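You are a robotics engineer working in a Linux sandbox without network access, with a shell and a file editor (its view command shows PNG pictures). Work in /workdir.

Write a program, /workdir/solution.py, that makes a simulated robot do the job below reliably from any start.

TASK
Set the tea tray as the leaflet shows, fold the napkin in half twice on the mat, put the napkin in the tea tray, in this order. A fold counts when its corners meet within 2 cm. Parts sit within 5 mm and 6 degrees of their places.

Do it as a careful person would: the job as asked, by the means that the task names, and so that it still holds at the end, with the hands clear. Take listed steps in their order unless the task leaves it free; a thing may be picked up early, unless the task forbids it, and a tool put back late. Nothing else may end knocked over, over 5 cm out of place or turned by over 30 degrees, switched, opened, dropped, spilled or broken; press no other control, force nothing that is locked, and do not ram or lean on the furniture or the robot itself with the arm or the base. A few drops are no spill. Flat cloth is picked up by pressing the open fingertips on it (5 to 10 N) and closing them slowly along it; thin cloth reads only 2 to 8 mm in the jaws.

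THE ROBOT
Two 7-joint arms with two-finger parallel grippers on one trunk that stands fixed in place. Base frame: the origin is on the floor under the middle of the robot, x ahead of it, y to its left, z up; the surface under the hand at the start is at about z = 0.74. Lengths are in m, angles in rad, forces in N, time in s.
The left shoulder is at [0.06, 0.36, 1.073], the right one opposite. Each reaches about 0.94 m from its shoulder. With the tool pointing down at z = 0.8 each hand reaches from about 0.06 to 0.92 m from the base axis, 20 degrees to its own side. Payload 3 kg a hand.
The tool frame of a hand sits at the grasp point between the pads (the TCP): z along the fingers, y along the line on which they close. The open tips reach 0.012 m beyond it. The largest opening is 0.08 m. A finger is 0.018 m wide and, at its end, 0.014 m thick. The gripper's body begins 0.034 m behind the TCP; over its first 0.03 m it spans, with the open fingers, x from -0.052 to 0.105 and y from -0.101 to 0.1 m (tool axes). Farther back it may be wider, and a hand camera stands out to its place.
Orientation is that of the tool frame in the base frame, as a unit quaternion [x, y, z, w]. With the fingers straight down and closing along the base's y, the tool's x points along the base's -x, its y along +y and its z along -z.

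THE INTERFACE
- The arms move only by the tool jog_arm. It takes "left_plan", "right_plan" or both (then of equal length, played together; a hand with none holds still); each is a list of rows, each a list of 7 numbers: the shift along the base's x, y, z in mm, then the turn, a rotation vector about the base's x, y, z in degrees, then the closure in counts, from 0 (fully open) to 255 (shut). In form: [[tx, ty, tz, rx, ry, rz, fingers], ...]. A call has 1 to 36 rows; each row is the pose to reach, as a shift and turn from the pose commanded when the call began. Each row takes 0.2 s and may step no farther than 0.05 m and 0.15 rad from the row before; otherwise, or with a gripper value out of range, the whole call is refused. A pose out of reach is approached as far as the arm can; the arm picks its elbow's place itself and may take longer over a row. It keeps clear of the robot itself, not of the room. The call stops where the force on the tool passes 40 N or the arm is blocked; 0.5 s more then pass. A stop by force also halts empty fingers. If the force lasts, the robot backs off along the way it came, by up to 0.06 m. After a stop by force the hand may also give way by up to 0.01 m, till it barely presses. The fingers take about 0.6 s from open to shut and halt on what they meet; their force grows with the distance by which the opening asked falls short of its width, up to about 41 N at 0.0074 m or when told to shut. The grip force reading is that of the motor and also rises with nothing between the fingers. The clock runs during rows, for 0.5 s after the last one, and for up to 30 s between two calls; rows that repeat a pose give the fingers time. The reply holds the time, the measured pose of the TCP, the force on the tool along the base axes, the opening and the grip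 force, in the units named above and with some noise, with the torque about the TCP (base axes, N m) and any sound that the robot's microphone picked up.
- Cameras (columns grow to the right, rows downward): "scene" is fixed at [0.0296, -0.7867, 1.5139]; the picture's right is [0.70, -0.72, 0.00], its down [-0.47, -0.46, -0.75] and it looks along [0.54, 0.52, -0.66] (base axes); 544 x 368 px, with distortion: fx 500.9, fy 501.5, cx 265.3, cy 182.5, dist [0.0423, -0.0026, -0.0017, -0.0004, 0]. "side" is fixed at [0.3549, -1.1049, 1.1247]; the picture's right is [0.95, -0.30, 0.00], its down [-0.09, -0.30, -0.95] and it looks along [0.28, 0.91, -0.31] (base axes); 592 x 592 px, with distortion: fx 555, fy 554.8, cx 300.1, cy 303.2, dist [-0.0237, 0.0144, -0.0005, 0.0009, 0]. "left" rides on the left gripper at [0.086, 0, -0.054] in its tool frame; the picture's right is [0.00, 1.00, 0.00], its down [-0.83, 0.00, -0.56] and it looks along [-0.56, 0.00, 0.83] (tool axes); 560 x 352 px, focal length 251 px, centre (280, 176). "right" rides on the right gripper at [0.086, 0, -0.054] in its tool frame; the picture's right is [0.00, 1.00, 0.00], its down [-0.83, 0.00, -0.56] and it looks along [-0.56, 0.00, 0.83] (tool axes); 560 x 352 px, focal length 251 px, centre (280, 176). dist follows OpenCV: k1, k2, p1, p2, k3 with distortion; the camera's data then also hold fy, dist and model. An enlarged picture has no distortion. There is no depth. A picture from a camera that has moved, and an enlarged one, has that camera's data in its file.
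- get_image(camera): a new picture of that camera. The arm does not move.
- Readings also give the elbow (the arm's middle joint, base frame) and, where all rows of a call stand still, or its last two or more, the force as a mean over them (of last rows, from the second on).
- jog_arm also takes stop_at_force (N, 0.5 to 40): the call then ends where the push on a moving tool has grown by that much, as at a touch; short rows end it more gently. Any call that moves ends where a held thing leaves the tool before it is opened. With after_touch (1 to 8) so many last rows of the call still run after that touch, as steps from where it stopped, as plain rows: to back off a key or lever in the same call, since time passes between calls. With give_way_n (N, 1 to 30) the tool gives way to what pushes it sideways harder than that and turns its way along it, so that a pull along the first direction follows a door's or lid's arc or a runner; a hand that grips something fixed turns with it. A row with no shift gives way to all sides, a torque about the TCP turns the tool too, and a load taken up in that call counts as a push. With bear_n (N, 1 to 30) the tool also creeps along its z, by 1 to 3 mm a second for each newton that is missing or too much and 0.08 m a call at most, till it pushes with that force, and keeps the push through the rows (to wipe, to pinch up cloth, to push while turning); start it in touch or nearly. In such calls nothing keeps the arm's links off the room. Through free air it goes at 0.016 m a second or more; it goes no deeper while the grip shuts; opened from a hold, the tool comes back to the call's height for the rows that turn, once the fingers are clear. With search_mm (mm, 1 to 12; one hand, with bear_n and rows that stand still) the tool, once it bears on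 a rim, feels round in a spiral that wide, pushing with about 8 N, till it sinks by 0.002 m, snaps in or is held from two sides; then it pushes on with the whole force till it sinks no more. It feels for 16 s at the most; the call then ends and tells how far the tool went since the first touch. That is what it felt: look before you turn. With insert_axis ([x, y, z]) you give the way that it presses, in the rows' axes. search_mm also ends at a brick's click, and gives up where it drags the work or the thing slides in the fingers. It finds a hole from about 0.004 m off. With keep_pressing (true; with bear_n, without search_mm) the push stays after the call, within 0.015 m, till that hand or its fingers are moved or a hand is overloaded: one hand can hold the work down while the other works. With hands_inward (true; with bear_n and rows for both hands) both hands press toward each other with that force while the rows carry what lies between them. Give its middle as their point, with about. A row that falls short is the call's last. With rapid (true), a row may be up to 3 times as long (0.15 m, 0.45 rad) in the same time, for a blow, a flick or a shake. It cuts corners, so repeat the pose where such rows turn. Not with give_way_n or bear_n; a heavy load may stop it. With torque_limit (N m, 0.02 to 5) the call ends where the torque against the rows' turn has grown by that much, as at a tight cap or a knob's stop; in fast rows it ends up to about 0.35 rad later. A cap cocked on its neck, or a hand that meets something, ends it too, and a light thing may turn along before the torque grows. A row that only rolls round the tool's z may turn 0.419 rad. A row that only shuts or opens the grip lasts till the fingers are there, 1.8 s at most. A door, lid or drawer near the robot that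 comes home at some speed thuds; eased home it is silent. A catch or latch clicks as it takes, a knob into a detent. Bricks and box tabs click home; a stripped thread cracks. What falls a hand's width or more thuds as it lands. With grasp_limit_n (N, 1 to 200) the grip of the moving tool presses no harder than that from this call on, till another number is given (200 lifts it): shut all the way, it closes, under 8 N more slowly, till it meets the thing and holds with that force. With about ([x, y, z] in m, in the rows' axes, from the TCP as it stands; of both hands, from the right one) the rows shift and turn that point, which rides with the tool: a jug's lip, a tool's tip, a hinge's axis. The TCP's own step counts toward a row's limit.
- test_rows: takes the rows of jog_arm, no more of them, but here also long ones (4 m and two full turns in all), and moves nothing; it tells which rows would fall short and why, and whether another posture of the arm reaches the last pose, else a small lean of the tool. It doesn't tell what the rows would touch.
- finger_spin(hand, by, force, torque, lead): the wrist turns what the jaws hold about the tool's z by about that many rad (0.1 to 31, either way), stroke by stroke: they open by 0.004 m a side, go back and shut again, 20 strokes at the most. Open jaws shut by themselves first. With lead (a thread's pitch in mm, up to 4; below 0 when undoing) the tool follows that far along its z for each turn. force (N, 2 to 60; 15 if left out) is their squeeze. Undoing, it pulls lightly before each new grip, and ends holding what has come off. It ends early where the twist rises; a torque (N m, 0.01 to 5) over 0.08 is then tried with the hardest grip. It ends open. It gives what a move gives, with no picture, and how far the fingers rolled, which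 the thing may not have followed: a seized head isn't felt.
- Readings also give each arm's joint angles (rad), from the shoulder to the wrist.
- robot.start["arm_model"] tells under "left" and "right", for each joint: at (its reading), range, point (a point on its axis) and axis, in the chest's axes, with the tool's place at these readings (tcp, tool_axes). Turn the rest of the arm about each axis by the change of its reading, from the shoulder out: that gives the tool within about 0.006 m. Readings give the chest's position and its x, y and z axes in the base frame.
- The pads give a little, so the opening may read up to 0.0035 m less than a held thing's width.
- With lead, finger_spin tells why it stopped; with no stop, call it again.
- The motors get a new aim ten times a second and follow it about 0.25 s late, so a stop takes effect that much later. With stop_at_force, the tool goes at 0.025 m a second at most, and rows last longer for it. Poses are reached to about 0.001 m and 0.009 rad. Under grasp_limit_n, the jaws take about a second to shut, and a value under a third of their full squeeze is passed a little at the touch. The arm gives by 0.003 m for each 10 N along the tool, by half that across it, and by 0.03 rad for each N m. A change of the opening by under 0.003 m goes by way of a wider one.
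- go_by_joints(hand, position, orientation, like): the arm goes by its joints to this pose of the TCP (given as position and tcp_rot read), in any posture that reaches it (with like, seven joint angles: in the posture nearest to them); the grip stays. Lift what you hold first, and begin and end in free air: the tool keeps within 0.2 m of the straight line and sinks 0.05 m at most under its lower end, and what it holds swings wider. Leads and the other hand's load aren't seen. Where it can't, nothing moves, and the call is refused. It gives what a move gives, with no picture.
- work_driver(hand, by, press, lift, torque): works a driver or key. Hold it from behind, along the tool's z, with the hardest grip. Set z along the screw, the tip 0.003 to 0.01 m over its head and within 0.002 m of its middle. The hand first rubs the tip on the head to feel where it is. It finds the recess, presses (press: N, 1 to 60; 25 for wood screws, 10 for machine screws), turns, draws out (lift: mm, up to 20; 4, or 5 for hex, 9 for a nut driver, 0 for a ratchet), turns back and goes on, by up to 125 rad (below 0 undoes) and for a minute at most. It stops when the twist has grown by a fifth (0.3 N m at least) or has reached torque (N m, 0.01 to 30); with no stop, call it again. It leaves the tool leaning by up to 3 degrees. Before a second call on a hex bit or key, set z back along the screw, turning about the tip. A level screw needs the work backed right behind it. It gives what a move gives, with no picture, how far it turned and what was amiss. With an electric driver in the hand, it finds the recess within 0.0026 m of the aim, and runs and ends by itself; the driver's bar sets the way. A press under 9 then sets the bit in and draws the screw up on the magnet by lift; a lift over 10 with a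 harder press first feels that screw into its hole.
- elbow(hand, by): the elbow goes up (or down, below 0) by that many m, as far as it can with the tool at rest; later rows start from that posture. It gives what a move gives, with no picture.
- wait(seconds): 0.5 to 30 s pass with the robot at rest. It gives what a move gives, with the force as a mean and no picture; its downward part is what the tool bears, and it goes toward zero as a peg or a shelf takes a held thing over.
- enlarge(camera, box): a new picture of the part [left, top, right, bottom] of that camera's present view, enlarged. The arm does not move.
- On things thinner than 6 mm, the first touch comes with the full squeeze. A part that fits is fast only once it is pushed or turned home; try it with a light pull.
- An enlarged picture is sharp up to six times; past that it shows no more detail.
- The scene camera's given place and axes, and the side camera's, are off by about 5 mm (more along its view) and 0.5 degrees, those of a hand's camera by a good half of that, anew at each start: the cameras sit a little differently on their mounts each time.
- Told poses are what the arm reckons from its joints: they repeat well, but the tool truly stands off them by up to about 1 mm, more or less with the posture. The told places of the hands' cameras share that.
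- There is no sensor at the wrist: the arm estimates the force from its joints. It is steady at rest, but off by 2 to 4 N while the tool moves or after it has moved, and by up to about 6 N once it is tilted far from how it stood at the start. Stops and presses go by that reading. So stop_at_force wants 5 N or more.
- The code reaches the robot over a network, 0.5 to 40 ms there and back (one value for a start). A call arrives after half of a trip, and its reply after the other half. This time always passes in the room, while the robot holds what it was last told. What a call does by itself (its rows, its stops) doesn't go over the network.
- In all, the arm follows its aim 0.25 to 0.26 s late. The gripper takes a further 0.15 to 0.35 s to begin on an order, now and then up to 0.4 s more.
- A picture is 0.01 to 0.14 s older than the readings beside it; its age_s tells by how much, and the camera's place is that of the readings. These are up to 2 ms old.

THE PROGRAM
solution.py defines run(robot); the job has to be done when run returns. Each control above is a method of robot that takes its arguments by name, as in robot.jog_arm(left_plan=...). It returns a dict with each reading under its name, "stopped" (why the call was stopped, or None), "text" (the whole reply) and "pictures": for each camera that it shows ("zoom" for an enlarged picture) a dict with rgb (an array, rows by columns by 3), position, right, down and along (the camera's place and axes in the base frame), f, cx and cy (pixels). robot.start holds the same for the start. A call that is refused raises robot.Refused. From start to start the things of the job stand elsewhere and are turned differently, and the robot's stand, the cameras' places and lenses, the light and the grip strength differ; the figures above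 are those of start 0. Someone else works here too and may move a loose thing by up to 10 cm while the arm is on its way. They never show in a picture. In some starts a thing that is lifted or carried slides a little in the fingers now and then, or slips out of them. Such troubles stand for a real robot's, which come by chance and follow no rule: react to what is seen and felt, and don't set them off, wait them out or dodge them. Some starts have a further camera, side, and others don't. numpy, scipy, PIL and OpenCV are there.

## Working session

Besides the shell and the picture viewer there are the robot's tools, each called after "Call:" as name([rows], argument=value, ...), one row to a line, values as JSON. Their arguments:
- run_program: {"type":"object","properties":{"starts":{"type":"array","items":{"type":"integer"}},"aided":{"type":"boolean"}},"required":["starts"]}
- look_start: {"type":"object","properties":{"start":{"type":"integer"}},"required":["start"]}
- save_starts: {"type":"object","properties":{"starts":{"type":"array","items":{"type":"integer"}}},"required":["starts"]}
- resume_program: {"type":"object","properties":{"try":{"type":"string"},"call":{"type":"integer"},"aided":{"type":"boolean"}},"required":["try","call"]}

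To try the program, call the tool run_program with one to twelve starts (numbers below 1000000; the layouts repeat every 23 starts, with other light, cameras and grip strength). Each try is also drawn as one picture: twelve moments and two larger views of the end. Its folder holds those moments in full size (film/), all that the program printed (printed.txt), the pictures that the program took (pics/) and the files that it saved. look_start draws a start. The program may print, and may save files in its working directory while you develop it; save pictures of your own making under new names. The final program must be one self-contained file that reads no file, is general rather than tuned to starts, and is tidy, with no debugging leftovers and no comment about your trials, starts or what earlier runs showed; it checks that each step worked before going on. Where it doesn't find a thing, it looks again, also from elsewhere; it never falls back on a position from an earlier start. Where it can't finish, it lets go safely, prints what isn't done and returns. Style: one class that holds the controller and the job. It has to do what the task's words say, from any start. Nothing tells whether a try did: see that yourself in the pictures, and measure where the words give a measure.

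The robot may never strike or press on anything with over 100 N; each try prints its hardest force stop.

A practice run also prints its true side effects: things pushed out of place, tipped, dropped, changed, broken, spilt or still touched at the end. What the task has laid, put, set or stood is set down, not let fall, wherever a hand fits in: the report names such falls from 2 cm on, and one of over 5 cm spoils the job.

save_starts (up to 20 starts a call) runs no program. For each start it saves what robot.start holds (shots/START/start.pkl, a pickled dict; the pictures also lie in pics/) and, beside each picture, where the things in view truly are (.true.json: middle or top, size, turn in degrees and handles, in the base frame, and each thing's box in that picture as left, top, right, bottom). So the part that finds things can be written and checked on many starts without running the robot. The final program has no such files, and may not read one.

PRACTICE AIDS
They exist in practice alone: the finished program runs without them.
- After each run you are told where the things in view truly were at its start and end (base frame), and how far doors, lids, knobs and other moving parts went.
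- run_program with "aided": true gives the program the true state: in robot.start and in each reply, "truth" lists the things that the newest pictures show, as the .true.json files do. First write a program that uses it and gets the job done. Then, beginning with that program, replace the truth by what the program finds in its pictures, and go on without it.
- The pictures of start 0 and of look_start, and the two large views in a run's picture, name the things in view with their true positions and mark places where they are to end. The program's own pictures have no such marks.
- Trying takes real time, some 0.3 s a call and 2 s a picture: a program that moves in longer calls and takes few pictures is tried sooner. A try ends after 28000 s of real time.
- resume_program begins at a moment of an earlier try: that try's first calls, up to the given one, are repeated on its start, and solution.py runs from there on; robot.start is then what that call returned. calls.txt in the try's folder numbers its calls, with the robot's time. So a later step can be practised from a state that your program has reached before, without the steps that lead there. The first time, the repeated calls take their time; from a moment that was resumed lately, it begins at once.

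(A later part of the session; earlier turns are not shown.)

View /workdir/dev/a.png

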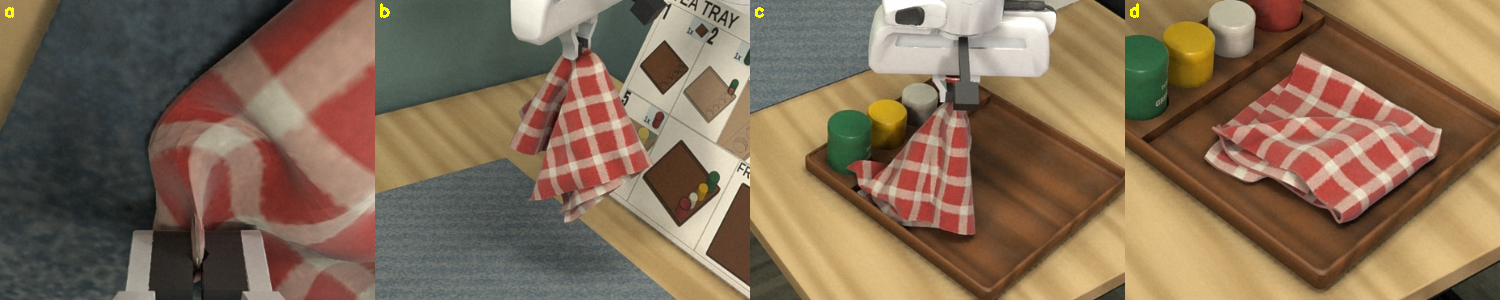

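```bash
cd /workdir; wc -l src/*.py; cat src/1_head.py src/2_motion.py
```

```text
   155 src/1_head.py
   246 src/2_motion.py
   127 src/3_see.py
   281 src/4_survey.py
   236 src/5_tins.py
   186 src/6_cloth_see.py
   150 src/7_cloth.py
   163 src/7_fold.py
   244 src/8_run.py
  1788 total
"""Sets the tea tray, folds the napkin in half twice on the mat and lays it in the tray.

A pose is [x, y, z, yaw, lean x, lean y, opening] in metres, degrees and millimetres. The yaw points
away from the hand's camera, the fingers close across it, and the lean is the way they point.
Colours are log ratios (red/green, blue/green, brightness) measured against the table's wood.
"""
import contextlib
import itertools

import cv2
import numpy as np
from scipy import ndimage, optimize, signal
from scipy.spatial.transform import Rotation

HANDS = ("left", "right")
SIDE = {"left": 1, "right": -1}
OTHER = {"left": "right", "right": "left"}
UP = np.array([0.0, 0.0, 1.0])
FELL_SHORT = "the arm fell short"

SHOULDER = {hand: np.array([0.06, 0.36 * SIDE[hand], 1.073]) for hand in HANDS}
UPPER_ARM, FOREARM, TOOL_LENGTH, WRIST_OFFSET = 0.3266, 0.3928, 0.207, 0.088
CAMERA_PLACE = np.array([0.086, 0.0, -0.054])
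CAMERA_AXES = np.array([[0, 1, 0], [-0.826, 0, -0.563], [-0.563, 0, 0.826]]).T
# Balls (x, y, z, radius) in tool axes that stand for one shut finger and for the rest of the hand.
FINGER_BALLS = np.array([[0, 0.007, 0.003, 0.010], [0, 0.014, -0.010, 0.012],
                         [0, 0.024, -0.022, 0.015], [0, 0.038, -0.038, 0.018]])
HAND_BALLS = np.array([[0, y, -0.066, 0.032] for y in (-0.07, -0.035, 0, 0.035, 0.07)]
                      + [[-0.03, 0, -0.056, 0.022], [0.082, 0, -0.059, 0.025], [0.05, 0, -0.075, 0.03],
                         [0, 0, -0.13, 0.06], [0, 0, -0.19, 0.055], [0, 0, -0.245, 0.05]])
FINGERS = 2 * len(FINGER_BALLS)

TABLE_Z, MAT_Z, TRAY_FLOOR_Z, POCKET_RIM_Z, TRAY_RIM_Z = 0.740, 0.743, 0.746, 0.760, 0.762
LEAFLET_TOP_Z, LEAFLET_DEPTH, LEAFLET_SLOPE = 1.005, 0.195, np.radians(29)
MAT_HALF, TRAY_HALF = np.array([0.185, 0.25]), np.array([0.15, 0.14])
COMPARTMENT, COMPARTMENT_HALF = np.array([-0.038, 0.0]), np.array([0.105, 0.133])
NAPKIN, PLAID, CLOTH_Z, CELL = 0.33, 0.033, 0.745, 0.0015
MAT_COLOUR, PAPER_COLOUR = np.array([-0.28, 0.38]), np.array([-0.12, 0.22])
# The parts in the leaflet's order: radius, height and the pocket's place in the tray.
PARTS = {"tea caddy": (0.0275, 0.073, (0.107, 0.0986)),
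         "sugar tin": (0.0255, 0.055, (0.107, 0.0335)),
         "milk powder tin": (0.0235, 0.051, (0.107, -0.0304)),
         "enamel cup": (0.0295, 0.062, (0.107, -0.0968))}
PART_COLOURS = dict(zip(PARTS, np.array([[-0.9, -0.1], [0.08, -1.4], [-0.12, 0.22], [1.1, 0.05]])))

# The ways to lift the napkin and lay it down, each in a frame whose x is the way that it is drawn.
# holds: y and yaw of the hands; way: their x and height; covers: the cloth's x range and half width;
# then: the next way, with its grips (x, y, yaw); depths: how far inside the edge the fingertips bear;
# sweep: the fingers close across the edge, toward the inner one; thin, thick: bounds of a sound grip's width.
PINCH_Z, TILTS = 0.758, (0, 11, 22, -12, -24, -32)
PRESS = dict(bear_n=7, insert_axis=[0, 0, -1])
LAY = dict(opening=44, sweep=False, tilts=(TILTS, TILTS), flips=(0, 180), exact=True, press=False, leave=0.0, speed=0.08,
           thin=(0.0008, 0.0008), thick=0.0045, widen=-0.001, depths=None)
ROUGH = dict(LAY, opening=46, exact=False, speed=0.15, thick=0.02, widen=1.0)
LAYS = {
    "rope": dict(ROUGH, holds=((0, 180),), way=((-0.43, 1.19), (-0.34, 1.08), (-0.04, 0.79), (0, 0.77)),
                 covers=(-0.43, 0.03, 0.07), then=("triangle", (0, 0, 180), (-0.39, 0, 0))),
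    "triangle": dict(ROUGH, holds=((0.185, -90), (-0.185, 90)), way=((-0.27, 1.01), (-0.2, 0.94), (0, 0.77)),
                     covers=(-0.22, 0.01, 0.21), then=("sheet", (-0.19, 0, 0), (0, 0.185, -90))),
    "sheet": dict(ROUGH, holds=((0.125, -135), (-0.125, 135)), way=((-0.345, 1.08), (-0.29, 1.03), (-0.24, 0.99), (0, 0.77)),
                  press=True, covers=(-0.29, 0.03, 0.165), then=("first", (-0.13, 0.143, -90), (-0.13, -0.143, 90))),
    "square": dict(ROUGH, holds=((0.138, -90), (-0.138, 90)), way=((-0.35, 1.08), (-0.3, 1.03), (-0.25, 0.99), (0, 0.77)),
                   press=True, opening=40, widen=0.006, covers=(-0.3, 0.025, 0.165), speed=0.12,
                   then=("first", (-0.14, 0.143, -90), (-0.14, -0.143, 90))),
    "corner": dict(ROUGH, holds=((0, 0),), way=((-0.012, 0.79), (0, 0.762)), covers=None, opening=54, press=True, speed=0.04),
    "first": dict(LAY, holds=((0.142, -90), (-0.142, 90)), way=((-0.215, 0.95), (-0.19, 0.915), (-0.115, 0.86), (0, 0.765)),
                  covers=(-0.16, 0.01, 0.165), then=("second", (0, 0, 180), (-0.153, 0, 0))),
    "second": dict(LAY, holds=((0.079, -90), (-0.079, 90)), way=((-0.22, 0.93), (-0.17, 0.89), (-0.045, 0.785), (0, 0.77)),
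                   covers=(-0.16, 0.01, 0.085), then=("carry", (-0.015, 0, 90)), leave=0.012, speed=0.07, flips=(0,),
                   tilts=((12, 4, -4, -12, 20), (16, 21, 11, 8)), depths=(0.008, 0.0045), thin=(0.0008, 0.0022), thick=0.006),
    "carry": dict(LAY, holds=((0, 90),), way=((-0.2, 1.02), (-0.2, 0.925), (-0.14, 0.875), (-0.04, 0.79), (0, 0.77)),
                  covers=(-0.145, 0.025, 0.085), then=None, opening=44, sweep=True, leave=0.022, speed=0.07,
                  depths=(0.029,), thin=(0.0024,), thick=0.005),
}


def vec(*values):
    return np.array(values, float)


def length(v):
    return np.linalg.norm(v, axis=-1)


def normed(v):
    return v / np.maximum(length(v), 1e-9)[..., None]


def unit(degrees):
    return np.stack([np.cos(np.radians(degrees)), np.sin(np.radians(degrees))], -1)


def heading(v):
    return np.degrees(np.arctan2(v[..., 1], v[..., 0]))


def wrap(value, centre=0.0, period=360.0):
    return (value - centre + period / 2) % period - period / 2 + centre


def axes(degrees):
    """Rows: the direction at that angle and the one a quarter turn to its left."""
    return np.array([unit(degrees), unit(degrees + 90)])


def at_height(xy, z):
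    xy = np.asarray(xy, float)
    return np.concatenate([xy[..., :2], np.broadcast_to(z, xy.shape[:-1])[..., None]], -1)


def pose(xy, z, yaw=0.0, lean=(0.0, 0.0), opening=80.0):
    """One pose, or an array of them where the arguments are arrays."""
    xy, lean = np.asarray(xy, float), np.asarray(lean, float)
    return np.stack(np.broadcast_arrays(xy[..., 0], xy[..., 1], z, yaw, lean[..., 0], lean[..., 1], opening), -1)


def shifted(poses, xy=(0.0, 0.0), z=0.0, opening=None):
    if opening is None:
        return poses + pose(xy, z, opening=0.0)
    return poses * (np.arange(7) < 6) + pose(xy, z, opening=opening)


def placed(frames, local):
    """Places (x, y, yaw) that are given in the frames (x, y, yaw), in the base frame."""
    frames, local = np.asarray(frames, float), np.asarray(local, float)
    xy = frames[..., :2] + local[..., :1] * unit(frames[..., 2]) + local[..., 1:2] * unit(frames[..., 2] + 90)
    return at_height(xy, frames[..., 2] + local[..., 2])


def pick_along(values, index):
    """From the last axis but one of the values, the entries that the index names."""
    return np.take_along_axis(values, index[..., None, None], -2)[..., 0, :]


def grid(*ranges):
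    """Every combination of the given values, as one flat array for each of them."""
    return [g.ravel() for g in np.meshgrid(*ranges, indexing="ij")]


class TeaTrayJob:
    """The controller of both arms and their cameras, and the job that they do."""

    def __init__(self, robot):
        self.robot = robot
        self.now = dict(robot.start)
        self.aim = {hand: pose((0, 0), 0) for hand in HANDS}
        self.load = {hand: None for hand in HANDS}
        self.mount = {hand: np.zeros(6) for hand in HANDS}
        self.wood = {}
        self.table = self.mat = self.mat_half = self.leaflet = self.tray = self.wall = self.tray_hand = None
        self.parts, self.best_sites = {}, {}
        self.napkin = np.zeros((0, 2))
        for hand in HANDS:
            self.aim[hand] = self.measured(hand)

    # ---------------------------------------------------------------- moving

    def call(self, control, **arguments):
        reply = getattr(self.robot, control)(**arguments)
        self.now.update(reply)
        return reply

    @staticmethod
    def tilt(poses):
        return Rotation.from_rotvec(np.stack([poses[..., 5], -poses[..., 4], 0 * poses[..., 4]], -1), degrees=True)

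    def turn(self, poses):
        spin = Rotation.from_rotvec(poses[..., 3, None] * UP, degrees=True)
        return self.tilt(poses) * spin * Rotation.from_quat([0, 1, 0, 0])

    def measured(self, hand):
        x, _, z = Rotation.from_quat(self.now[hand + "_tcp_rot"]).as_matrix().T
        place = self.now[hand + "_position"]
        result = pose(place, place[2], 0, normed(z[:2]) * np.degrees(np.arccos(min(1, -z[2]))), self.aim[hand][6])
        result[3] = wrap(heading(-self.tilt(result).inv().apply(x)), self.aim[hand][3])
        return result

    def width(self, hand):
        return self.now[hand + "_gripper_width"]

    @staticmethod
    def rows(start, ways, speed, spin=36.0):
        """Cuts the ways of the hands into rows of 0.2 s; all hands pass their n-th pose together."""
        keys = {hand: np.array([start[hand], *way]) for hand, way in ways.items()}
        steps = np.diff(list(keys.values()), axis=1)
        lasts = np.maximum(length(steps[..., :3]) / speed, length(steps[..., 3:6]) / spin).max(0)
        times = np.r_[0, np.cumsum(np.maximum(lasts, 0.1))]
        count = int(np.ceil(times[-1] / 0.2))
        moments = np.arange(1, count + 1) / count * times[-1]
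        return {hand: np.array([np.interp(moments, times, column) for column in key.T]).T for hand, key in keys.items()}

    def play(self, rows, **options):
        """Plays rows of poses; returns why they were stopped, or None."""
        count = len(next(iter(rows.values())))
        for first in range(0, count, 36):
            plans = {}
            for hand, poses in rows.items():
                poses = poses[first:first + 36]
                step = poses[0] - self.measured(hand)
                if length(step[:3]) > 0.049 or length(step[3:6]) > 8.4:
                    self.aim.update({hand: self.measured(hand) for hand in rows})
                    return FELL_SHORT
                turns = self.turn(poses) * Rotation.from_quat(self.now[hand + "_tcp_rot"]).inv()
                plans[hand + "_plan"] = np.c_[1000 * (poses[:, :3] - self.now[hand + "_position"]),
                                              turns.as_rotvec(degrees=True),
                                              np.round(255 * (1 - np.clip(poses[:, 6], 0, 80) / 80))].tolist()
                self.aim[hand] = poses[-1].copy()
            stopped = self.call("jog_arm", **plans, **options)["stopped"]
            for hand in rows:
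                actual = self.measured(hand)
                miss = actual - self.aim[hand]
                if stopped or "bear_n" in options or length(miss[:3]) > 0.004 or length(miss[3:6]) > 1.2:
                    self.aim[hand] = actual
                if "bear_n" not in options and (length(miss[:3]) > 0.015 or length(miss[3:6]) > 6):
                    stopped = stopped or FELL_SHORT
            if stopped:
                return stopped
        return None

    def move(self, ways, speed=0.21, **options):
        return self.play(self.rows(self.aim, ways, speed), **options)

    def set_fingers(self, openings, **options):
        self.play({hand: np.array([shifted(self.measured(hand), opening=opening)] * 2)
                   for hand, opening in openings.items()}, **options)

    def touch(self, hand, lowest, force=6.0):
        """Lowers the hand till it meets something; tells whether it did."""
        goal = shifted(self.aim[hand], z=lowest - self.aim[hand][2])
        return bool(self.move({hand: [goal]}, 0.018, stop_at_force=force))

    def rise(self, hands, by=0.08):
        self.move({hand: [self.within_reach(hand, shifted(self.aim[hand], z=by))] for hand in hands}, 0.12)

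    # ---------------------------------------------------------------- keeping clear

    def arm(self, hand, poses):
        """The arm at each of the poses: centres and radii of its balls, and how far its joints are from their ends."""
        shape, poses = poses.shape[:-1], poses.reshape(-1, 7)
        tool = self.turn(poses).as_matrix()
        local = np.tile(np.r_[FINGER_BALLS, FINGER_BALLS, HAND_BALLS], (len(poses), 1, 1))
        local[:, :FINGERS, 1] += np.maximum(poses[:, 6:] / 2000, PARTS[self.load[hand]][0] if self.load[hand] else 0)
        local[:, :FINGERS // 2, 1] *= -1
        centres = poses[:, None, :3] + local[..., :3] @ tool.transpose(0, 2, 1)

        along = tool[:, :, 2]
        flange = poses[:, :3] - TOOL_LENGTH * along
        forearm = normed((flange - SHOULDER[hand]) * [1, 1, 0])
        for _ in range(3):
            outward = normed(forearm - along * (forearm * along).sum(1, keepdims=True))
            wrist = flange - WRIST_OFFSET * outward
            span = wrist - SHOULDER[hand]
            reach, level = length(span), normed(span * [1, 1, 0])
            opened = np.clip((UPPER_ARM ** 2 + reach ** 2 - FOREARM ** 2) / (2 * UPPER_ARM * reach), -1, 1)
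            raised = (np.arcsin(span[:, 2] / reach) + np.arccos(opened))[:, None]
            elbow = SHOULDER[hand] + UPPER_ARM * (level * np.cos(raised) + UP * np.sin(raised))
            slope = np.arctan2((wrist - elbow)[:, 2], ((wrist - elbow) * level).sum(1)) - np.radians(12.1)
            forearm = level * np.cos(slope)[:, None] + UP * np.sin(slope)[:, None]
        across, swing = np.cross(UP, level), np.maximum(0.088, 0.056 - 0.55 * UPPER_ARM * np.cos(raised))
        links = [elbow + share * (wrist - elbow) + side * half * across for side in (-1, 1)
                 for share, half in ((0, swing), (0.33, 0.06), (0.66, 0.035), (1, 0.035))]
        links += [(elbow + SHOULDER[hand]) / 2] + [elbow - 0.02 * UP + side * 0.05 * across for side in (-1, 1)]

        twist = SIDE[hand] * (poses[:, 3] - heading(self.tilt(poses).inv().apply(outward)))
        bend = np.degrees(np.arccos(np.clip((forearm * along).sum(1), -1, 1)))
        inward = np.degrees(slope - np.arctan2(along[:, 2], (along * level).sum(1)))
        angles = np.minimum.reduce([twist + 203, 113 - twist, bend - 9, inward + 3])
        joints = np.minimum.reduce([0.712 - reach, reach - 0.215, 0.002 * angles])
        radii = np.r_[local[0, :, 3], np.full(len(links), 0.062)]
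        return np.concatenate([centres, np.stack(links, 1)], 1).reshape(*shape, -1, 3), radii, joints.reshape(shape)

    @staticmethod
    def outside(*distances):
        """Distance from a body, given the distances beyond its faces, which meet at right angles."""
        distances = np.array(np.broadcast_arrays(*distances))
        return np.sqrt((np.maximum(distances, 0) ** 2).sum(0)) + np.minimum(distances.max(0), 0)

    def room(self, points, skip=()):
        """Distance of the points from the wall, the leaflet, the tray and the parts."""
        gaps = [np.full(points.shape[:-1], 1.0)]
        if self.wall is not None:
            gaps.append(abs(self.wall) - np.sign(self.wall) * points[..., 1])
        if self.leaflet is not None:
            front, side = np.moveaxis((points[..., :2] - self.leaflet[:2]) @ axes(self.leaflet[2]).T, -1, 0)
            face = front * np.cos(LEAFLET_SLOPE) + (points[..., 2] - TABLE_Z) * np.sin(LEAFLET_SLOPE)
            section = np.maximum.reduce([face, -front - LEAFLET_DEPTH, points[..., 2] - LEAFLET_TOP_Z])
            gaps.append(self.outside(section, abs(side) - self.leaflet[3]) - 0.004)
        if self.tray is not None and "tray" not in skip:
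            local = (points[..., :2] - self.tray[:2]) @ axes(self.tray[2]).T
            beyond, hollow = abs(local) - TRAY_HALF, (COMPARTMENT_HALF - abs(local - COMPARTMENT)).min(-1)
            gaps.append(np.maximum(self.outside(beyond[..., 0], beyond[..., 1], points[..., 2] - TRAY_RIM_Z), hollow))
        for name, foot in self.parts.items():
            if name not in skip and name not in self.load.values():
                radius, height, _ = PARTS[name]
                gaps.append(self.outside(length(points[..., :2] - foot[:2]) - radius, points[..., 2] - foot[2] - height))
        return np.min(gaps, 0)

    @staticmethod
    def between(*arms):
        """The least distance between two arms."""
        (a, b), radii = (arm[0].astype(np.float32) for arm in arms), arms[0][1]
        radii = (radii + np.interp(radii, (0.032, 0.05, 0.06, 0.062), (0, 0.015, 0.015, 0.025))).astype(np.float32)
        squares = (a * a).sum(-1)[..., None] + (b * b).sum(-1)[..., None, :] - 2 * a @ np.swapaxes(b, -1, -2)
        return (np.sqrt(np.maximum(squares, 0)) - (radii[:, None] + radii)).min((-1, -2))

    def slack(self, poses, skip=(), apart=0.0):
        """For poses of one hand or of both, the least room that is left, in metres; below zero they can't be taken."""
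        arms = [self.arm(hand, own) for hand, own in poses.items()]
        gaps = [self.between(*arms) - apart] if len(arms) == 2 else []
        for centres, radii, joints in arms:
            floor = (centres[..., FINGERS:, 2] - radii[FINGERS:]).min(-1) - MAT_Z
            gaps += [joints, floor + 0.008, (self.room(centres, skip) - radii).min(-1)]
        return np.min(np.broadcast_arrays(*gaps), 0)

    def within_reach(self, hand, wanted):
        """The pose, moved toward the shoulder or away from it as far as the arm needs."""
        inward = normed(SHOULDER[hand][:2] - wanted[:2])
        steps = np.linspace(-0.12, 0.12, 25)
        options = shifted(wanted, steps[:, None] * inward)
        return options[np.argmax(np.minimum(self.arm(hand, options)[2], 0.008) - 0.1 * abs(steps))]

    def rest(self, hand):
        """Where an idle hand waits; near the wall it is farther ahead, since the drawn-back elbow swings out."""
        ahead = np.interp(self.wall * SIDE[hand], (0.55, 0.64), (0.55, 0.47)) if self.wall * SIDE[hand] > 0 else 0.47
        return pose((ahead, 0.33 * SIDE[hand]), 1.12, -45 * SIDE[hand], opening=self.aim[hand][6])

    def aside(self, hand, poses):
        """A waiting place that keeps the hand out of the way while the other takes these poses."""
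        x, y, z = grid((0, -0.1, 0.1), vec(0, 0.1, 0.2) * SIDE[hand], (0, 0.08))
        options = shifted(self.rest(hand), np.c_[x, y], z)
        room = self.between(self.arm(hand, options[:, None]), self.arm(OTHER[hand], poses)).min(1)
        worth = np.minimum(room, 0.06) + 2 * np.minimum(self.slack({hand: options}), 0.03) - 0.04 * length(np.c_[x, y, z])
        return options[np.argmax(worth)]

    def separate(self):
        """Moves arms that stand in each other's way apart, a step at a time."""
        x, y, z = grid(*[(0, -0.03, 0.03)] * 3)
        for hand in HANDS * 4:
            options = shifted(self.aim[hand], np.c_[x, y], np.maximum(z, min(0.9 - self.aim[hand][2], 0)))
            room = self.between(self.arm(hand, options), self.arm(OTHER[hand], self.aim[OTHER[hand]]))
            if room[0] > 0.03:
                return
            self.move({hand: [options[np.argmax(room + 2 * np.minimum(self.slack({hand: options}), 0.005))]]}, 0.08)

    def route(self, goals, low):
        """The quickest clear way to the goals that goes sideways no lower than `low`, as stages of ways; or None."""
        def arch(hand, height, by_rest):
            start, goal = self.aim[hand], goals[hand]
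            if length(goal[:2] - start[:2]) < 0.015 and abs(goal[3] - start[3]) < 10 and height == low:
                return [start, (start + goal) / 2, goal, goal]
            ends = [self.within_reach(hand, shifted(end, z=height - end[2])) if end[2] < height else end
                    for end in (start, goal)]
            middle = self.rest(hand) if by_rest else self.within_reach(hand, (ends[0] + ends[1]) / 2)
            return [ends[0], middle, ends[1], goal]

        orders = [[list(goals)]] + ([[[hand], [OTHER[hand]]] for hand in HANDS] if len(goals) == 2 else [])
        ends = {hand: np.array([self.aim[hand], goals.get(hand, self.aim[hand])]) for hand in HANDS}
        wanted = min(0.02, self.slack(ends).min() - 0.002)
        options = []
        for by_rest, height, order in itertools.product((False, True), (low, 0.92, 1.0, 1.07, 1.15), orders):
            place, least, count = dict(self.aim), 1.0, 0
            stages = [{hand: arch(hand, max(height, low), by_rest) for hand in group} for group in order]
            for ways in stages:
                rows = self.rows(place, ways, 0.1, 25)
                least = min(least, self.slack({**place, **rows}).min())
                count += len(next(iter(rows.values())))
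                place.update({hand: way[-1] for hand, way in ways.items()})
            options.append((count + 6000 * max(0, wanted - least), least, stages))
            if least >= wanted:
                break
        _, least, stages = min(options, key=lambda option: option[0])
        return stages if least > min(wanted, 0) - 0.006 else None

    def travel(self, goals, speed=0.21, low=0.85):
        """Takes the hands to their goals; an idle hand that is in the way steps aside. Tells whether they got there."""
        for _ in range(3):
            stages = self.route(goals, low)
            stopped = next(filter(None, (self.move(ways, speed) for ways in stages)), None) if stages else FELL_SHORT
            if not stopped:
                for hand in goals:
                    self.untwist(hand)
                return True
            self.separate()
            if "force" in stopped or "blocked" in stopped:
                break
            for hand in set(HANDS) - set(goals):
                goals = {**goals, hand: self.aside(hand, np.array([self.aim[OTHER[hand]], goals[OTHER[hand]]]))}
        return False

    def untwist(self, hand):
        """Brings the elbow back up where the first and third joints have wound apart; a raised and empty arm goes by its joints."""
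        joints, place = vec(*self.now[hand + "_joint angles"]), self.aim[hand]
        if abs(joints[2]) > 0.4 and place[2] > 1.0 and place[6] > 0:
            like = joints * [0, 1, 0, 1, 0, 1, 1]
            like[0] = -SIDE[hand] * np.radians(heading(place[:3] - TOOL_LENGTH * self.turn(place).apply(UP) - SHOULDER[hand]))
            with contextlib.suppress(self.robot.Refused):
                self.call("go_by_joints", hand=hand, position=self.now[hand + "_position"],
                          orientation=self.now[hand + "_tcp_rot"], like=like.tolist())
        if abs(self.now[hand + "_joint angles"][2]) > 0.8:
            with contextlib.suppress(self.robot.Refused):
                self.call("elbow", hand=hand, by=0.1)
```

```bash
cd /workdir; cat src/7_fold.py src/8_run.py
```

```text
    # ---------------------------------------------------------------- handling the napkin

    def lay(self, name, cloth, choices):
        """Pinches the napkin by the best of the choices, lifts it and lays it down.

        Returns None if no choice is in reach; else the plan, in which "done" tells whether it was carried out.
        """
        plan = self.plan_lay(name, choices)
        if not plan:
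            return None
        lay, ways = LAYS[name], plan["ways"]
        above = {hand: self.within_reach(hand, shifted(way[0], z=0.095)) for hand, way in ways.items()}
        if not self.travel({**above, **plan["idle"]}, low=0.86):
            return None
        grips = {hand: self.aim_grip(lay, hold, hand, way[0], plan["grips"][hold, 2], cloth)
                 for hold, (hand, way) in enumerate(ways.items())}
        if None in grips.values():
            return plan
        if self.pinch(grips):
            rows = self.rows(self.aim, {hand: way[1:] for hand, way in ways.items()}, lay["speed"])
            if lay["exact"] and len(ways) == 2:
                planned, actual = (length(a[:2] - b[:2]) for a, b in ([way[0] for way in ways.values()], self.aim.values()))
                rows = self.narrowed(rows, np.minimum(np.arange(len(rows["left"])) / 8, 1) * (planned - actual) / 2)
            plan["done"] = self.draw(rows)
        if plan["done"] and lay["covers"]:
            self.napkin = self.footprint(name, plan["site"])
        self.let_go(list(ways), plan["done"] * lay["leave"] * unit(plan["site"][2]), lay["press"])
        return plan

    def aim_grip(self, lay, hold, hand, down, yaw, cloth):
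        """Corrects a planned pinch by a close look; returns how it is to be made, or None if the napkin has been moved."""
        near = self.flatten(self.picture(hand), down[:2], 0.2)
        offset = self.offset(cloth, near, down[:2], lay["exact"])
        if offset is None:
            return None
        down, inward = shifted(down, offset), yaw + 90 * lay["sweep"]
        if lay["depths"]:
            tilt = np.radians(down[4:6] @ unit(inward))
            bearing = 0.012 * np.sin(tilt) - 0.009 * np.clip(tilt / 0.12, -1, 1)
            down[:2] = self.border(near, down[:2] + 0.02 * unit(inward), inward + 180) + (lay["depths"][hold] - bearing) * unit(inward)
        sweep = lay["sweep"] * lay["opening"] / 2000 * unit(inward)
        down = shifted(down, -sweep)
        pads = placed(down[[0, 1, 3]], [(0, side * (0.005 + lay["opening"] / 2000), 0) for side in (-1, 1)])
        bare = not lay["exact"] and not (self.read(near, pads[None, :, :2])[..., 0] > 0.5).any()
        return dict(down=down, sweep=sweep, bare=bare, thin=lay["thin"][hold], thick=lay["thick"])

    @staticmethod
    def narrowed(rows, by):
        """The rows of both hands, each hand brought that much nearer to the other."""
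        inward = normed(rows["right"][:, :2] - rows["left"][:, :2]) * np.reshape(by, (-1, 1))
        return {hand: shifted(own, SIDE[hand] * inward) for hand, own in rows.items()}

    def draw(self, rows):
        """Carries the cloth along the rows; tells whether it got to the end.

        It goes on after a slide, and with the hands nearer together if the cloth is taut; after a bump or a loss it goes back.
        """
        reached = 0
        for _ in range(6):
            stopped = self.play({hand: own[reached:] for hand, own in rows.items()})
            holding = min(map(self.width, rows)) > 0.0006
            if not stopped:
                return holding
            reached += np.argmin(sum(length(own[reached:, :3] - self.aim[hand][:3]) for hand, own in rows.items()))
            across = normed(self.aim["right"][:3] - self.aim["left"][:3])
            taut = len(rows) == 2 and min(SIDE[hand] * across @ self.now[hand + "_force"] for hand in rows) > 4
            if taut:
                rows = self.narrowed(rows, 0.018)
            self.move({hand: [own[reached]] for hand, own in rows.items()}, 0.1)
            if not holding or not (taut or "left the tool" in stopped):
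                break
        self.play({hand: own[reached::-1] for hand, own in rows.items()})
        return False

    def offset(self, cloth, near, at, exact):
        """How far from `at` a close view shows that spot of the napkin; None if the napkin has been moved."""
        steps = np.arange(-0.045, 0.046, 0.003)
        offsets = np.stack(grid(steps, steps), -1)
        shows, red = np.nan_to_num(self.read(cloth, at + offsets[None])[0]).T
        score, place = self.fit_patch(near, vec(*at, 0), offsets, red, shows, ((0.006, 2), (0.0012, 0.5)))
        if score > 0.55:
            return place[:2] - at
        there = np.nanmean(self.read(near, at + 0.3 * offsets[None])[..., 0]) > 0.3
        return np.zeros(2) if there and not exact else None

    def skimming(self, poses, gap):
        """The poses at the height where the fingertips pass that far above the mat."""
        along, across = (np.radians(abs((poses[..., 4:6] * unit(poses[..., 3] + turn)).sum(-1))) for turn in (0, 90))
        tips = 0.012 * np.cos(np.hypot(along, across)) + 0.009 * np.sin(along) + (0.014 + poses[..., 6] / 2000) * np.sin(across)
        return shifted(poses, z=MAT_Z + tips + gap - poses[..., 2])

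    def pinch(self, grips):
        """Presses the open fingers on the cloth, closes them along it and lifts a little; tells whether all grips are sound.

        Hands whose pads stand astride a narrow end, on the bare mat, close just above it.
        """
        shares = np.r_[0, np.linspace(0, 1, 8), 1, 1, 1]
        for attempt in range(3):
            downs = {hand: shifted(grip["down"], opening=grip["down"][6] + 4 * attempt) for hand, grip in grips.items()}
            self.move({hand: [self.skimming(down, gap) for gap in (0.05, 0.012)[min(attempt, 1):]] for hand, down in downs.items()}, 0.1)
            for hand, down in downs.items():
                self.touch(hand, self.skimming(down, 0.0015 - 0.0004 * attempt if grips[hand]["bare"] else -0.003)[2], 5)
            rows = {hand: shifted(self.aim[hand], shares[:, None] * grips[hand]["sweep"], opening=(1 - shares) * down[6])
                    for hand, down in downs.items()}
            pressing = {hand: own for hand, own in rows.items() if not grips[hand]["bare"]}
            if pressing and not self.play(pressing, grasp_limit_n=200, **PRESS):
                rows = {hand: own for hand, own in rows.items() if hand not in pressing}
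            for hand, own in rows.items():
                own[:, 2] = max(self.aim[hand][2], self.skimming(own[0], 0.0007)[2])
                own[:, 6] = np.minimum(own[:, 6], 1000 * self.width(hand))
            if rows:
                self.play(rows, grasp_limit_n=200)
            self.play({hand: shifted(self.aim[hand], z=vec(1, 1, 1, 1, 2, 3, 4) * 0.0035) for hand in grips})
            grips = {hand: grip for hand, grip in grips.items() if not grip["thin"] < self.width(hand) < grip["thick"]}
            if not grips:
                return True
            self.move({hand: [self.skimming(self.aim[hand], 0.002)] for hand in grips}, 0.05)
            self.play({hand: shifted(self.aim[hand], opening=shares * downs[hand][6]) for hand in grips})
        return False

    def let_go(self, hands, shift, press):
        """Opens the hands, if asked to with the tips on the cloth so that they spread its pleat, and takes them up."""
        shares = np.r_[np.linspace(0, 1, 6), 1]
        rows = {hand: shifted(self.aim[hand], shares[:, None] * shift, opening=46 * shares) for hand in hands}
        if press:
            rows = {hand: self.skimming(own, 0.002) for hand, own in rows.items()}
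            self.move({hand: [own[0]] for hand, own in rows.items()}, 0.03)
        if self.play(rows):
            self.set_fingers(dict.fromkeys(hands, 46))
        self.rise(hands, 0.09)

    def stroke(self, lines):
        """Slides shut fingertips over the cloth along one line of points or two at once; tells whether they reach."""
        yaw, tilt = grid(np.arange(0, 360, 15), (0, 11, 22, 32, -12, -24, -34, -44))
        options = []
        for hands in itertools.permutations(HANDS, len(lines)):
            ways, costs = {hand: self.rest(hand) for hand in HANDS}, np.zeros((1, 1))
            for hand, (start, *more) in zip(hands, lines):
                yaws = self.handy(hand, start, yaw)
                poses = pose(np.array([start, start, *more])[:, None], PINCH_Z, yaws, tilt[:, None] * unit(yaws), 0)
                poses[0, :, 2] += 0.06
                arm = start - SHOULDER[hand][:2]
                jam = 0.33 * (normed(np.diff([start, *more], axis=0)) @ arm).max() / (arm @ arm)
                own = (self.crowding(self.slack({hand: poses}).min(0)) + 0.0002 * tilt ** 2 + 1.5 * max(jam - 0.5, 0)
                       + 0.0005 * abs(yaws - self.rest(hand)[3]) - 0.2 * SIDE[hand] * start[1])
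                best = np.expand_dims(np.argsort(own)[:20], HANDS.index(OTHER[hand]))
                ways[hand], costs = poses[:, best], costs + own[best]
            costs = costs + self.crowding(self.slack(ways, apart=0.04 * (len(lines) == 1)).min(0))
            ways = dict(zip(HANDS, np.broadcast_arrays(*ways.values())))
            best = np.unravel_index(costs.argmin(), costs.shape)
            options.append((costs[best], {hand: ways[hand][(slice(None), *best)] for hand in hands}))
        cost, ways = min(options, key=lambda option: option[0])
        if cost > 1.2 or not self.travel({hand: ways[hand][0] if hand in ways else self.rest(hand) for hand in HANDS}):
            return False
        self.move({hand: [self.skimming(way[1], 0.009)] for hand, way in ways.items()}, 0.1)
        for hand, way in ways.items():
            self.touch(hand, self.skimming(way[1], -0.005)[2], 5)
        self.move({hand: shifted(self.aim[hand], (way[2:] - way[1])[:, :2]) for hand, way in ways.items()}, 0.04,
                  bear_n=5, insert_axis=[0, 0, -1])
        self.rise(list(ways), 0.06)
        return True

    # ---------------------------------------------------------------- spreading the napkin out

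    def halve(self):
        """Works the napkin open till it lies flat, and makes the first fold; returns that fold or None."""
        strokes, flicks, stretched, last, tried = 0, 0, [], None, 0
        for _ in range(45):
            cloth = self.look_at_napkin()
            share, worst = cloth["area"] / NAPKIN ** 2, min(self.quad(cloth), key=lambda tip: tip["score"])
            tucked = worst["score"] < 0.84 - 0.004 * tried
            edges = self.middles(cloth) if not tucked and share > max(0.97 - 0.015 * tried, 0.9) else []
            if edges:
                plan, fold = self.fold_first(cloth, edges)
                if fold:
                    return fold
                if plan or self.recentre(cloth):
                    continue
            if tucked and share > 0.96 - 0.02 * min(strokes, 3) and flicks < 4:
                flicks += 1
                if self.free_corner(cloth, worst):
                    continue
            if share > 0.7 and strokes < (6 if share > 0.93 else 4 if last == "square" or share > 0.88 else 2):
                strokes, tried = strokes + 1, tried + 1
                if self.smooth(cloth, stretched) or self.recentre(cloth):
                    continue
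            if last == "sheet" and self.part_layers(cloth):
                last = None
                continue
            strokes, flicks, stretched = 0, 0, []
            last = next((name for name, choices in self.ways_to_open(cloth) if self.lay(name, cloth, choices)), None)
        return None

    def smooth(self, cloth, stretched):
        """Pulls the worse diagonal long from both ends; one that is in `stretched` already is dragged by its better end."""
        quad = self.quad(cloth)
        good, bad = min((sorted(quad[first::2], key=lambda tip: -tip["score"]) for first in (0, 1)),
                        key=lambda ends: length(ends[0]["at"] - ends[1]["at"]) + 0.02 * ends[1]["score"])
        way, short = normed(good["at"] - bad["at"]), max(0.467 - length(good["at"] - bad["at"]), 0)
        a, b = (tip["at"] + 0.022 * tip["inward"] for tip in (good, bad))
        if all(abs(way @ done) < 0.7 for done in stretched):
            stretched.append(way)
            pull = (short / 2 + 0.008) * way
            options = [[(a, a + (1 + share) * pull), (b, b - (1 - share) * pull)] for share in (0, -1, 1)]
        else:
            stretched.clear()
            pull = min(0.1, 2 * short + 0.025) * way
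            options = [[(a, a + pull)], [(a, a + 0.6 * pull)], [(b, b - pull)]]
        return any(map(self.stroke, options))

    def free_corner(self, cloth, tip):
        """Lifts the cloth behind a tip, so that a corner that is tucked under it drops out, and strokes it outward."""
        inward = normed(cloth["inside"].mean(0) - tip["at"])
        if not self.lay("corner", cloth, [(0, vec(*(tip["at"] + 0.058 * inward), heading(inward))[None])]):
            return False
        at = min((other["at"] for other in self.quad(self.look_at_napkin())), key=lambda at: length(at - tip["at"]))
        self.stroke([(at + 0.012 * inward, at - 0.025 * inward)])
        return True

    def recentre(self, cloth):
        """Drags a napkin that lies open to the place where the hands work on it best."""
        site = self.sites("sheet")[0][0]
        starts = np.array([tip["at"] + 0.03 * tip["inward"] for tip in self.quad(cloth)])
        arms = starts - starts.mean(0)
        ends = self.footprint("sheet", site).mean(0) + arms @ axes(wrap(site[2] + 45 - heading(arms[0] - arms[2]), 0, 90))
        lines = sorted(zip(starts, ends), key=lambda line: (line[0] - line[1]) @ (line[0] - starts.mean(0)))
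        return length(ends - starts).max() > 0.025 and (self.stroke(lines[:2]) or self.stroke(lines[:1]))

    def triangle(self, cloth):
        """The two ends of the outline's longest span and the point farthest from it, each with the way into the cloth."""
        inside = cloth["inside"]
        hull = cv2.convexHull(inside.astype(np.float32))[:, 0].astype(float)
        spans = length(hull[:, None] - hull)
        ends = hull[list(np.unravel_index(spans.argmax(), spans.shape))]
        heights = abs((hull - ends[0]) @ unit(heading(ends[1] - ends[0]) + 90))
        tips = [dict(at=tip, inward=normed(inside[length(inside - tip) < 0.05].mean(0) - tip)) for tip in (*ends, hull[heights.argmax()])]
        return tips, spans.max() > 0.39, heights.max() > 0.17

    def part_layers(self, cloth):
        """Where the napkin is doubled along a diagonal, draws the upper tip off the lower one."""
        (_, _, apex), long, high = self.triangle(cloth)
        start = apex["at"] + 0.055 * apex["inward"]
        return long and high and cloth["area"] < 0.6 * NAPKIN ** 2 and self.stroke([(start, start - 0.08 * apex["inward"])])

    def ways_to_open(self, cloth):
        """The lays that may open the napkin further, the most promising first, each with its choices of grips."""
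        def grip(tip):
            inward = normed(tip["edges"].sum(0)) if "edges" in tip else tip["inward"]
            return vec(*(tip["at"] + 0.036 * inward), heading(inward))

        corners = [dict(corner, cost=4 * (0.9 - corner["score"])) for corner in cloth["corners"] if corner["score"] > 0.68]
        pairs = []
        for mixed, plain in itertools.permutations(corners, 2):
            differ = mixed["begins"] != plain["begins"]
            if np.ptp(mixed["begins"]) > 0 and differ.sum() == 1 and length(mixed["at"] - plain["at"]) < NAPKIN + 0.02:
                pairs.append((mixed["cost"] + plain["cost"], (mixed, plain) if differ[1] else (plain, mixed)))
        tips, long, high = self.triangle(cloth)
        if long:
            ends = np.array([tip["at"] for tip in tips[:2]])
            sides = [corner for corner in corners if 0.12 < min(length(corner["at"] - ends)) and max(length(corner["at"] - ends)) < NAPKIN + 0.02]
            for side, end in itertools.product(sides or [dict(tips[2], cost=0.6)] * int(high), tips[:2]):
                bulk_on_right = (end["at"] - side["at"]) @ unit(grip(side)[2] + 90) > 0
                pairs.append((side["cost"] + 0.4, (side, end) if bulk_on_right else (end, side)))
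        if cloth["area"] > 0.55 * NAPKIN ** 2:
            quad, pairs, choices = self.quad(cloth), [], []
            for index in range(4):
                before, a, b, after = (quad[index - back] for back in (3, 2, 1, 0))
                cost = 4 * (0.9 - max(a["score"], b["score"])) + 1.5 * (0.9 - min(a["score"], b["score"])) + 12 * abs(0.32 - length(a["at"] - b["at"]))
                along = normed(b["at"] - a["at"])
                sides = normed(after["at"] - b["at"]), normed(before["at"] - a["at"])
                pairs.append((cost, (b, a)))
                choices.append((cost, np.array([[*(tip["at"] + 0.024 * (side - sign * along)), heading(side) + 90 * sign]
                                                for tip, side, sign in zip((b, a), sides, (1, -1))])))
            if cloth["area"] > 0.66 * NAPKIN ** 2:
                yield "square", choices
        yield "sheet", [(cost, np.array([grip(tip) for tip in pair])) for cost, pair in sorted(pairs, key=lambda pair: pair[0])[:4]]
        if long:
            yield "triangle", [(0, np.array([grip(tip) for tip in pair])) for pair in (tips[:2], tips[1::-1])]
        yield "rope", [(tip.get("cost", 1.5), grip(tip)[None]) for tip in corners + tips]
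        inner = cloth["inside"][np.argsort(length(cloth["inside"] - vec(0.55, self.mat[1])))[len(cloth["inside"]) // 20]]
        yield "rope", [(0, vec(*inner, yaw)[None]) for yaw in (0, 60, 120)]

    # ---------------------------------------------------------------- folding the napkin

    def fold_first(self, cloth, edges):
        """Lifts the flat napkin by the middles of two opposite edges and lays it down doubled; returns plan and fold.

        The grips are a little off the middle, so that the lower layer shows and the next pinch can take both.
        """
        options = [option for a, b, begins in edges for option in ((a, b, self.next_corner(begins, 2)), (b, a, begins))]
        choices = [(cost, np.array([placed(left, (0.0045, inset, 90)), placed(right, (-0.0045, inset, 90))]))
                   for cost, inset in ((0, 0.022), (1.5, 0.044)) for left, right, _ in options]
        plan = self.lay("first", cloth, choices)
        if not plan or not plan["done"]:
            return plan, None
        begins = next(option[2] for option, (_, grips) in zip(2 * options, choices) if grips is plan["grips"])
        return plan, dict(facing=plan["site"][2], begins=begins, long=NAPKIN)

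    def trim(self, fold):
        """Pulls the top layer of the doubled napkin till its corners fit and the lower edge shows; tells if it made a stroke."""
        frame, shown, aside = axes(fold["facing"]), -fold["gaps"][:, 0], fold["gaps"][1, 1]
        worse = 0 if shown[0] > shown[2] else 2
        if abs(aside) > 0.007:
            index = 0 if aside > 0 else 2
            inside, pull = 0.024, (min(0.004 - shown[index], 0), aside)
        elif shown[worse] > 0.011:
            index, inside, pull = worse, 0.024, (0.004 - shown[worse], 0)
        elif shown[1] > 0.013:
            index, inside, pull = 1, 0.024, (0.009 - shown[1], 0)
        elif shown[1] < 0.007:
            index, inside, pull = 1, 0.1, (0.014 - shown[1], 0)
        else:
            return False
        start = fold["tops"][index] + vec(inside, 0.024 * (index - 1)) @ frame
        return self.stroke([(start, start + vec(*pull) @ frame)])

    def quarter(self, fold):
        """Lifts the doubled napkin by the middles of its fold and of its open edge and lays it down; returns the fold or None."""
        for attempt in range(9):
            fold = self.read_fold(self.look_at_napkin(), fold)
            if not fold or abs(fold["widths"]).max() > 0.022:
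                return None
            if attempt < 5 and self.trim(fold):
                continue
            cloth, facing = fold["cloth"], fold["facing"]
            begins, frame = self.next_corner(fold["begins"], -1), axes(facing)
            _, far = self.fit_plaid(cloth, vec(*(fold["tops"][1] + NAPKIN / 2 * frame[0]), facing - 90), begins,
                                    (-0.033, 0.033), (-0.06, -0.024), 0.009)
            near = fold["tops"][1] + vec(0.02, fold["gaps"][1, 1] / 2) @ frame
            grips = np.array([[*(self.border(cloth, far[:2] - 0.04 * frame[0], facing) - 0.013 * frame[0]), facing + 180],
                              [*(self.border(cloth, near, facing + 180) + 0.009 * frame[0]), facing]])
            plan = self.lay("second", cloth, [(0, grips + vec(*(0.005 * frame[1]), 0))])
            if not plan:
                return None
            if plan["done"]:
                return dict(facing=plan["site"][2], begins=begins, long=NAPKIN / 2)
        return None

    def even(self, fold):
        """Strokes the top of the twice folded napkin till its four corners meet; returns the fold, or None if they don't."""
        for attempt in range(4):
            fold = self.read_fold(self.look_at_napkin(toward=fold["facing"] + 225), fold)
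            if not fold:
                return None
            frame, ((_, left), _, (shown, right)), longer = axes(fold["facing"]), fold["gaps"], fold["widths"][1]
            apart = np.hypot(max(longer, 0) - min(shown, 0), max(left, 0) - min(right, 0))
            if apart < (0.014 if attempt < 3 else 0.02):
                return fold
            if attempt == 3 or apart > 0.05:
                break
            pull = vec(longer if longer > -shown else min(shown + 0.003, 0), left + right + 0.003)
            start = fold["tops"][2] + vec(0.09 if pull[0] > 0 else 0.024, 0.024 if pull[1] < 0 else 0.07) @ frame
            self.stroke([(start, start + pull @ frame)])
        return None

    def stow(self, fold):
        """Takes the folded napkin by the middle of its last fold and lays it in the tray; tells whether it lies well there."""
        for _ in range(4):
            cloth, facing = fold["cloth"], fold["facing"]
            nose = self.border(cloth, fold["tops"][::2].mean(0) + 0.125 * unit(facing), facing)
            self.look_at_tray()
            plan = self.lay("carry", cloth, [(0, vec(*(nose - 0.029 * unit(facing)), facing + 90)[None])])
            fold = self.even(dict(fold, facing=plan["site"][2] if plan and plan["done"] else facing))
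            if not fold:
                break
            if (abs((self.napkin - self.tray[:2]) @ axes(self.tray[2]).T - COMPARTMENT) < COMPARTMENT_HALF + 0.004).all():
                return True
        return False

    def place_napkin(self):
        """Folds the napkin twice and lays it in the tray; a fold that doesn't hold is opened and made anew."""
        for _ in range(6):
            fold = self.halve()
            fold = fold and self.quarter(fold)
            fold = fold and self.even(fold)
            if fold and self.stow(fold):
                return
        raise RuntimeError("its corners do not meet")

    # ---------------------------------------------------------------- the job

    def clear_hands(self):
        """Sets down whatever the hands still hold, opens them and takes them out of the way."""
        for hand in HANDS:
            if self.width(hand) > 0.001 and self.aim[hand][6] == 0:
                self.touch(hand, PINCH_Z)
                self.set_fingers({hand: 1000 * self.width(hand) + 14})
                self.load[hand] = None
        self.rise([hand for hand in HANDS if self.aim[hand][2] < 0.9] or HANDS[:1], 0.08)
        if self.wall is not None:
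            self.travel({hand: self.rest(hand) for hand in HANDS})

    def run(self):
        steps = [("find the things", self.survey), ("set the tray", self.set_tray),
                 ("fold the napkin twice and lay it in the tray", self.place_napkin), ("check the tray", self.set_tray)]
        try:
            while steps:
                steps[0][1]()
                del steps[0]
        except Exception as trouble:
            print(f"Not done: {', '.join(name for name, _ in steps)} ({trouble}).")
        self.clear_hands()


def run(robot):
    TeaTrayJob(robot).run()
```

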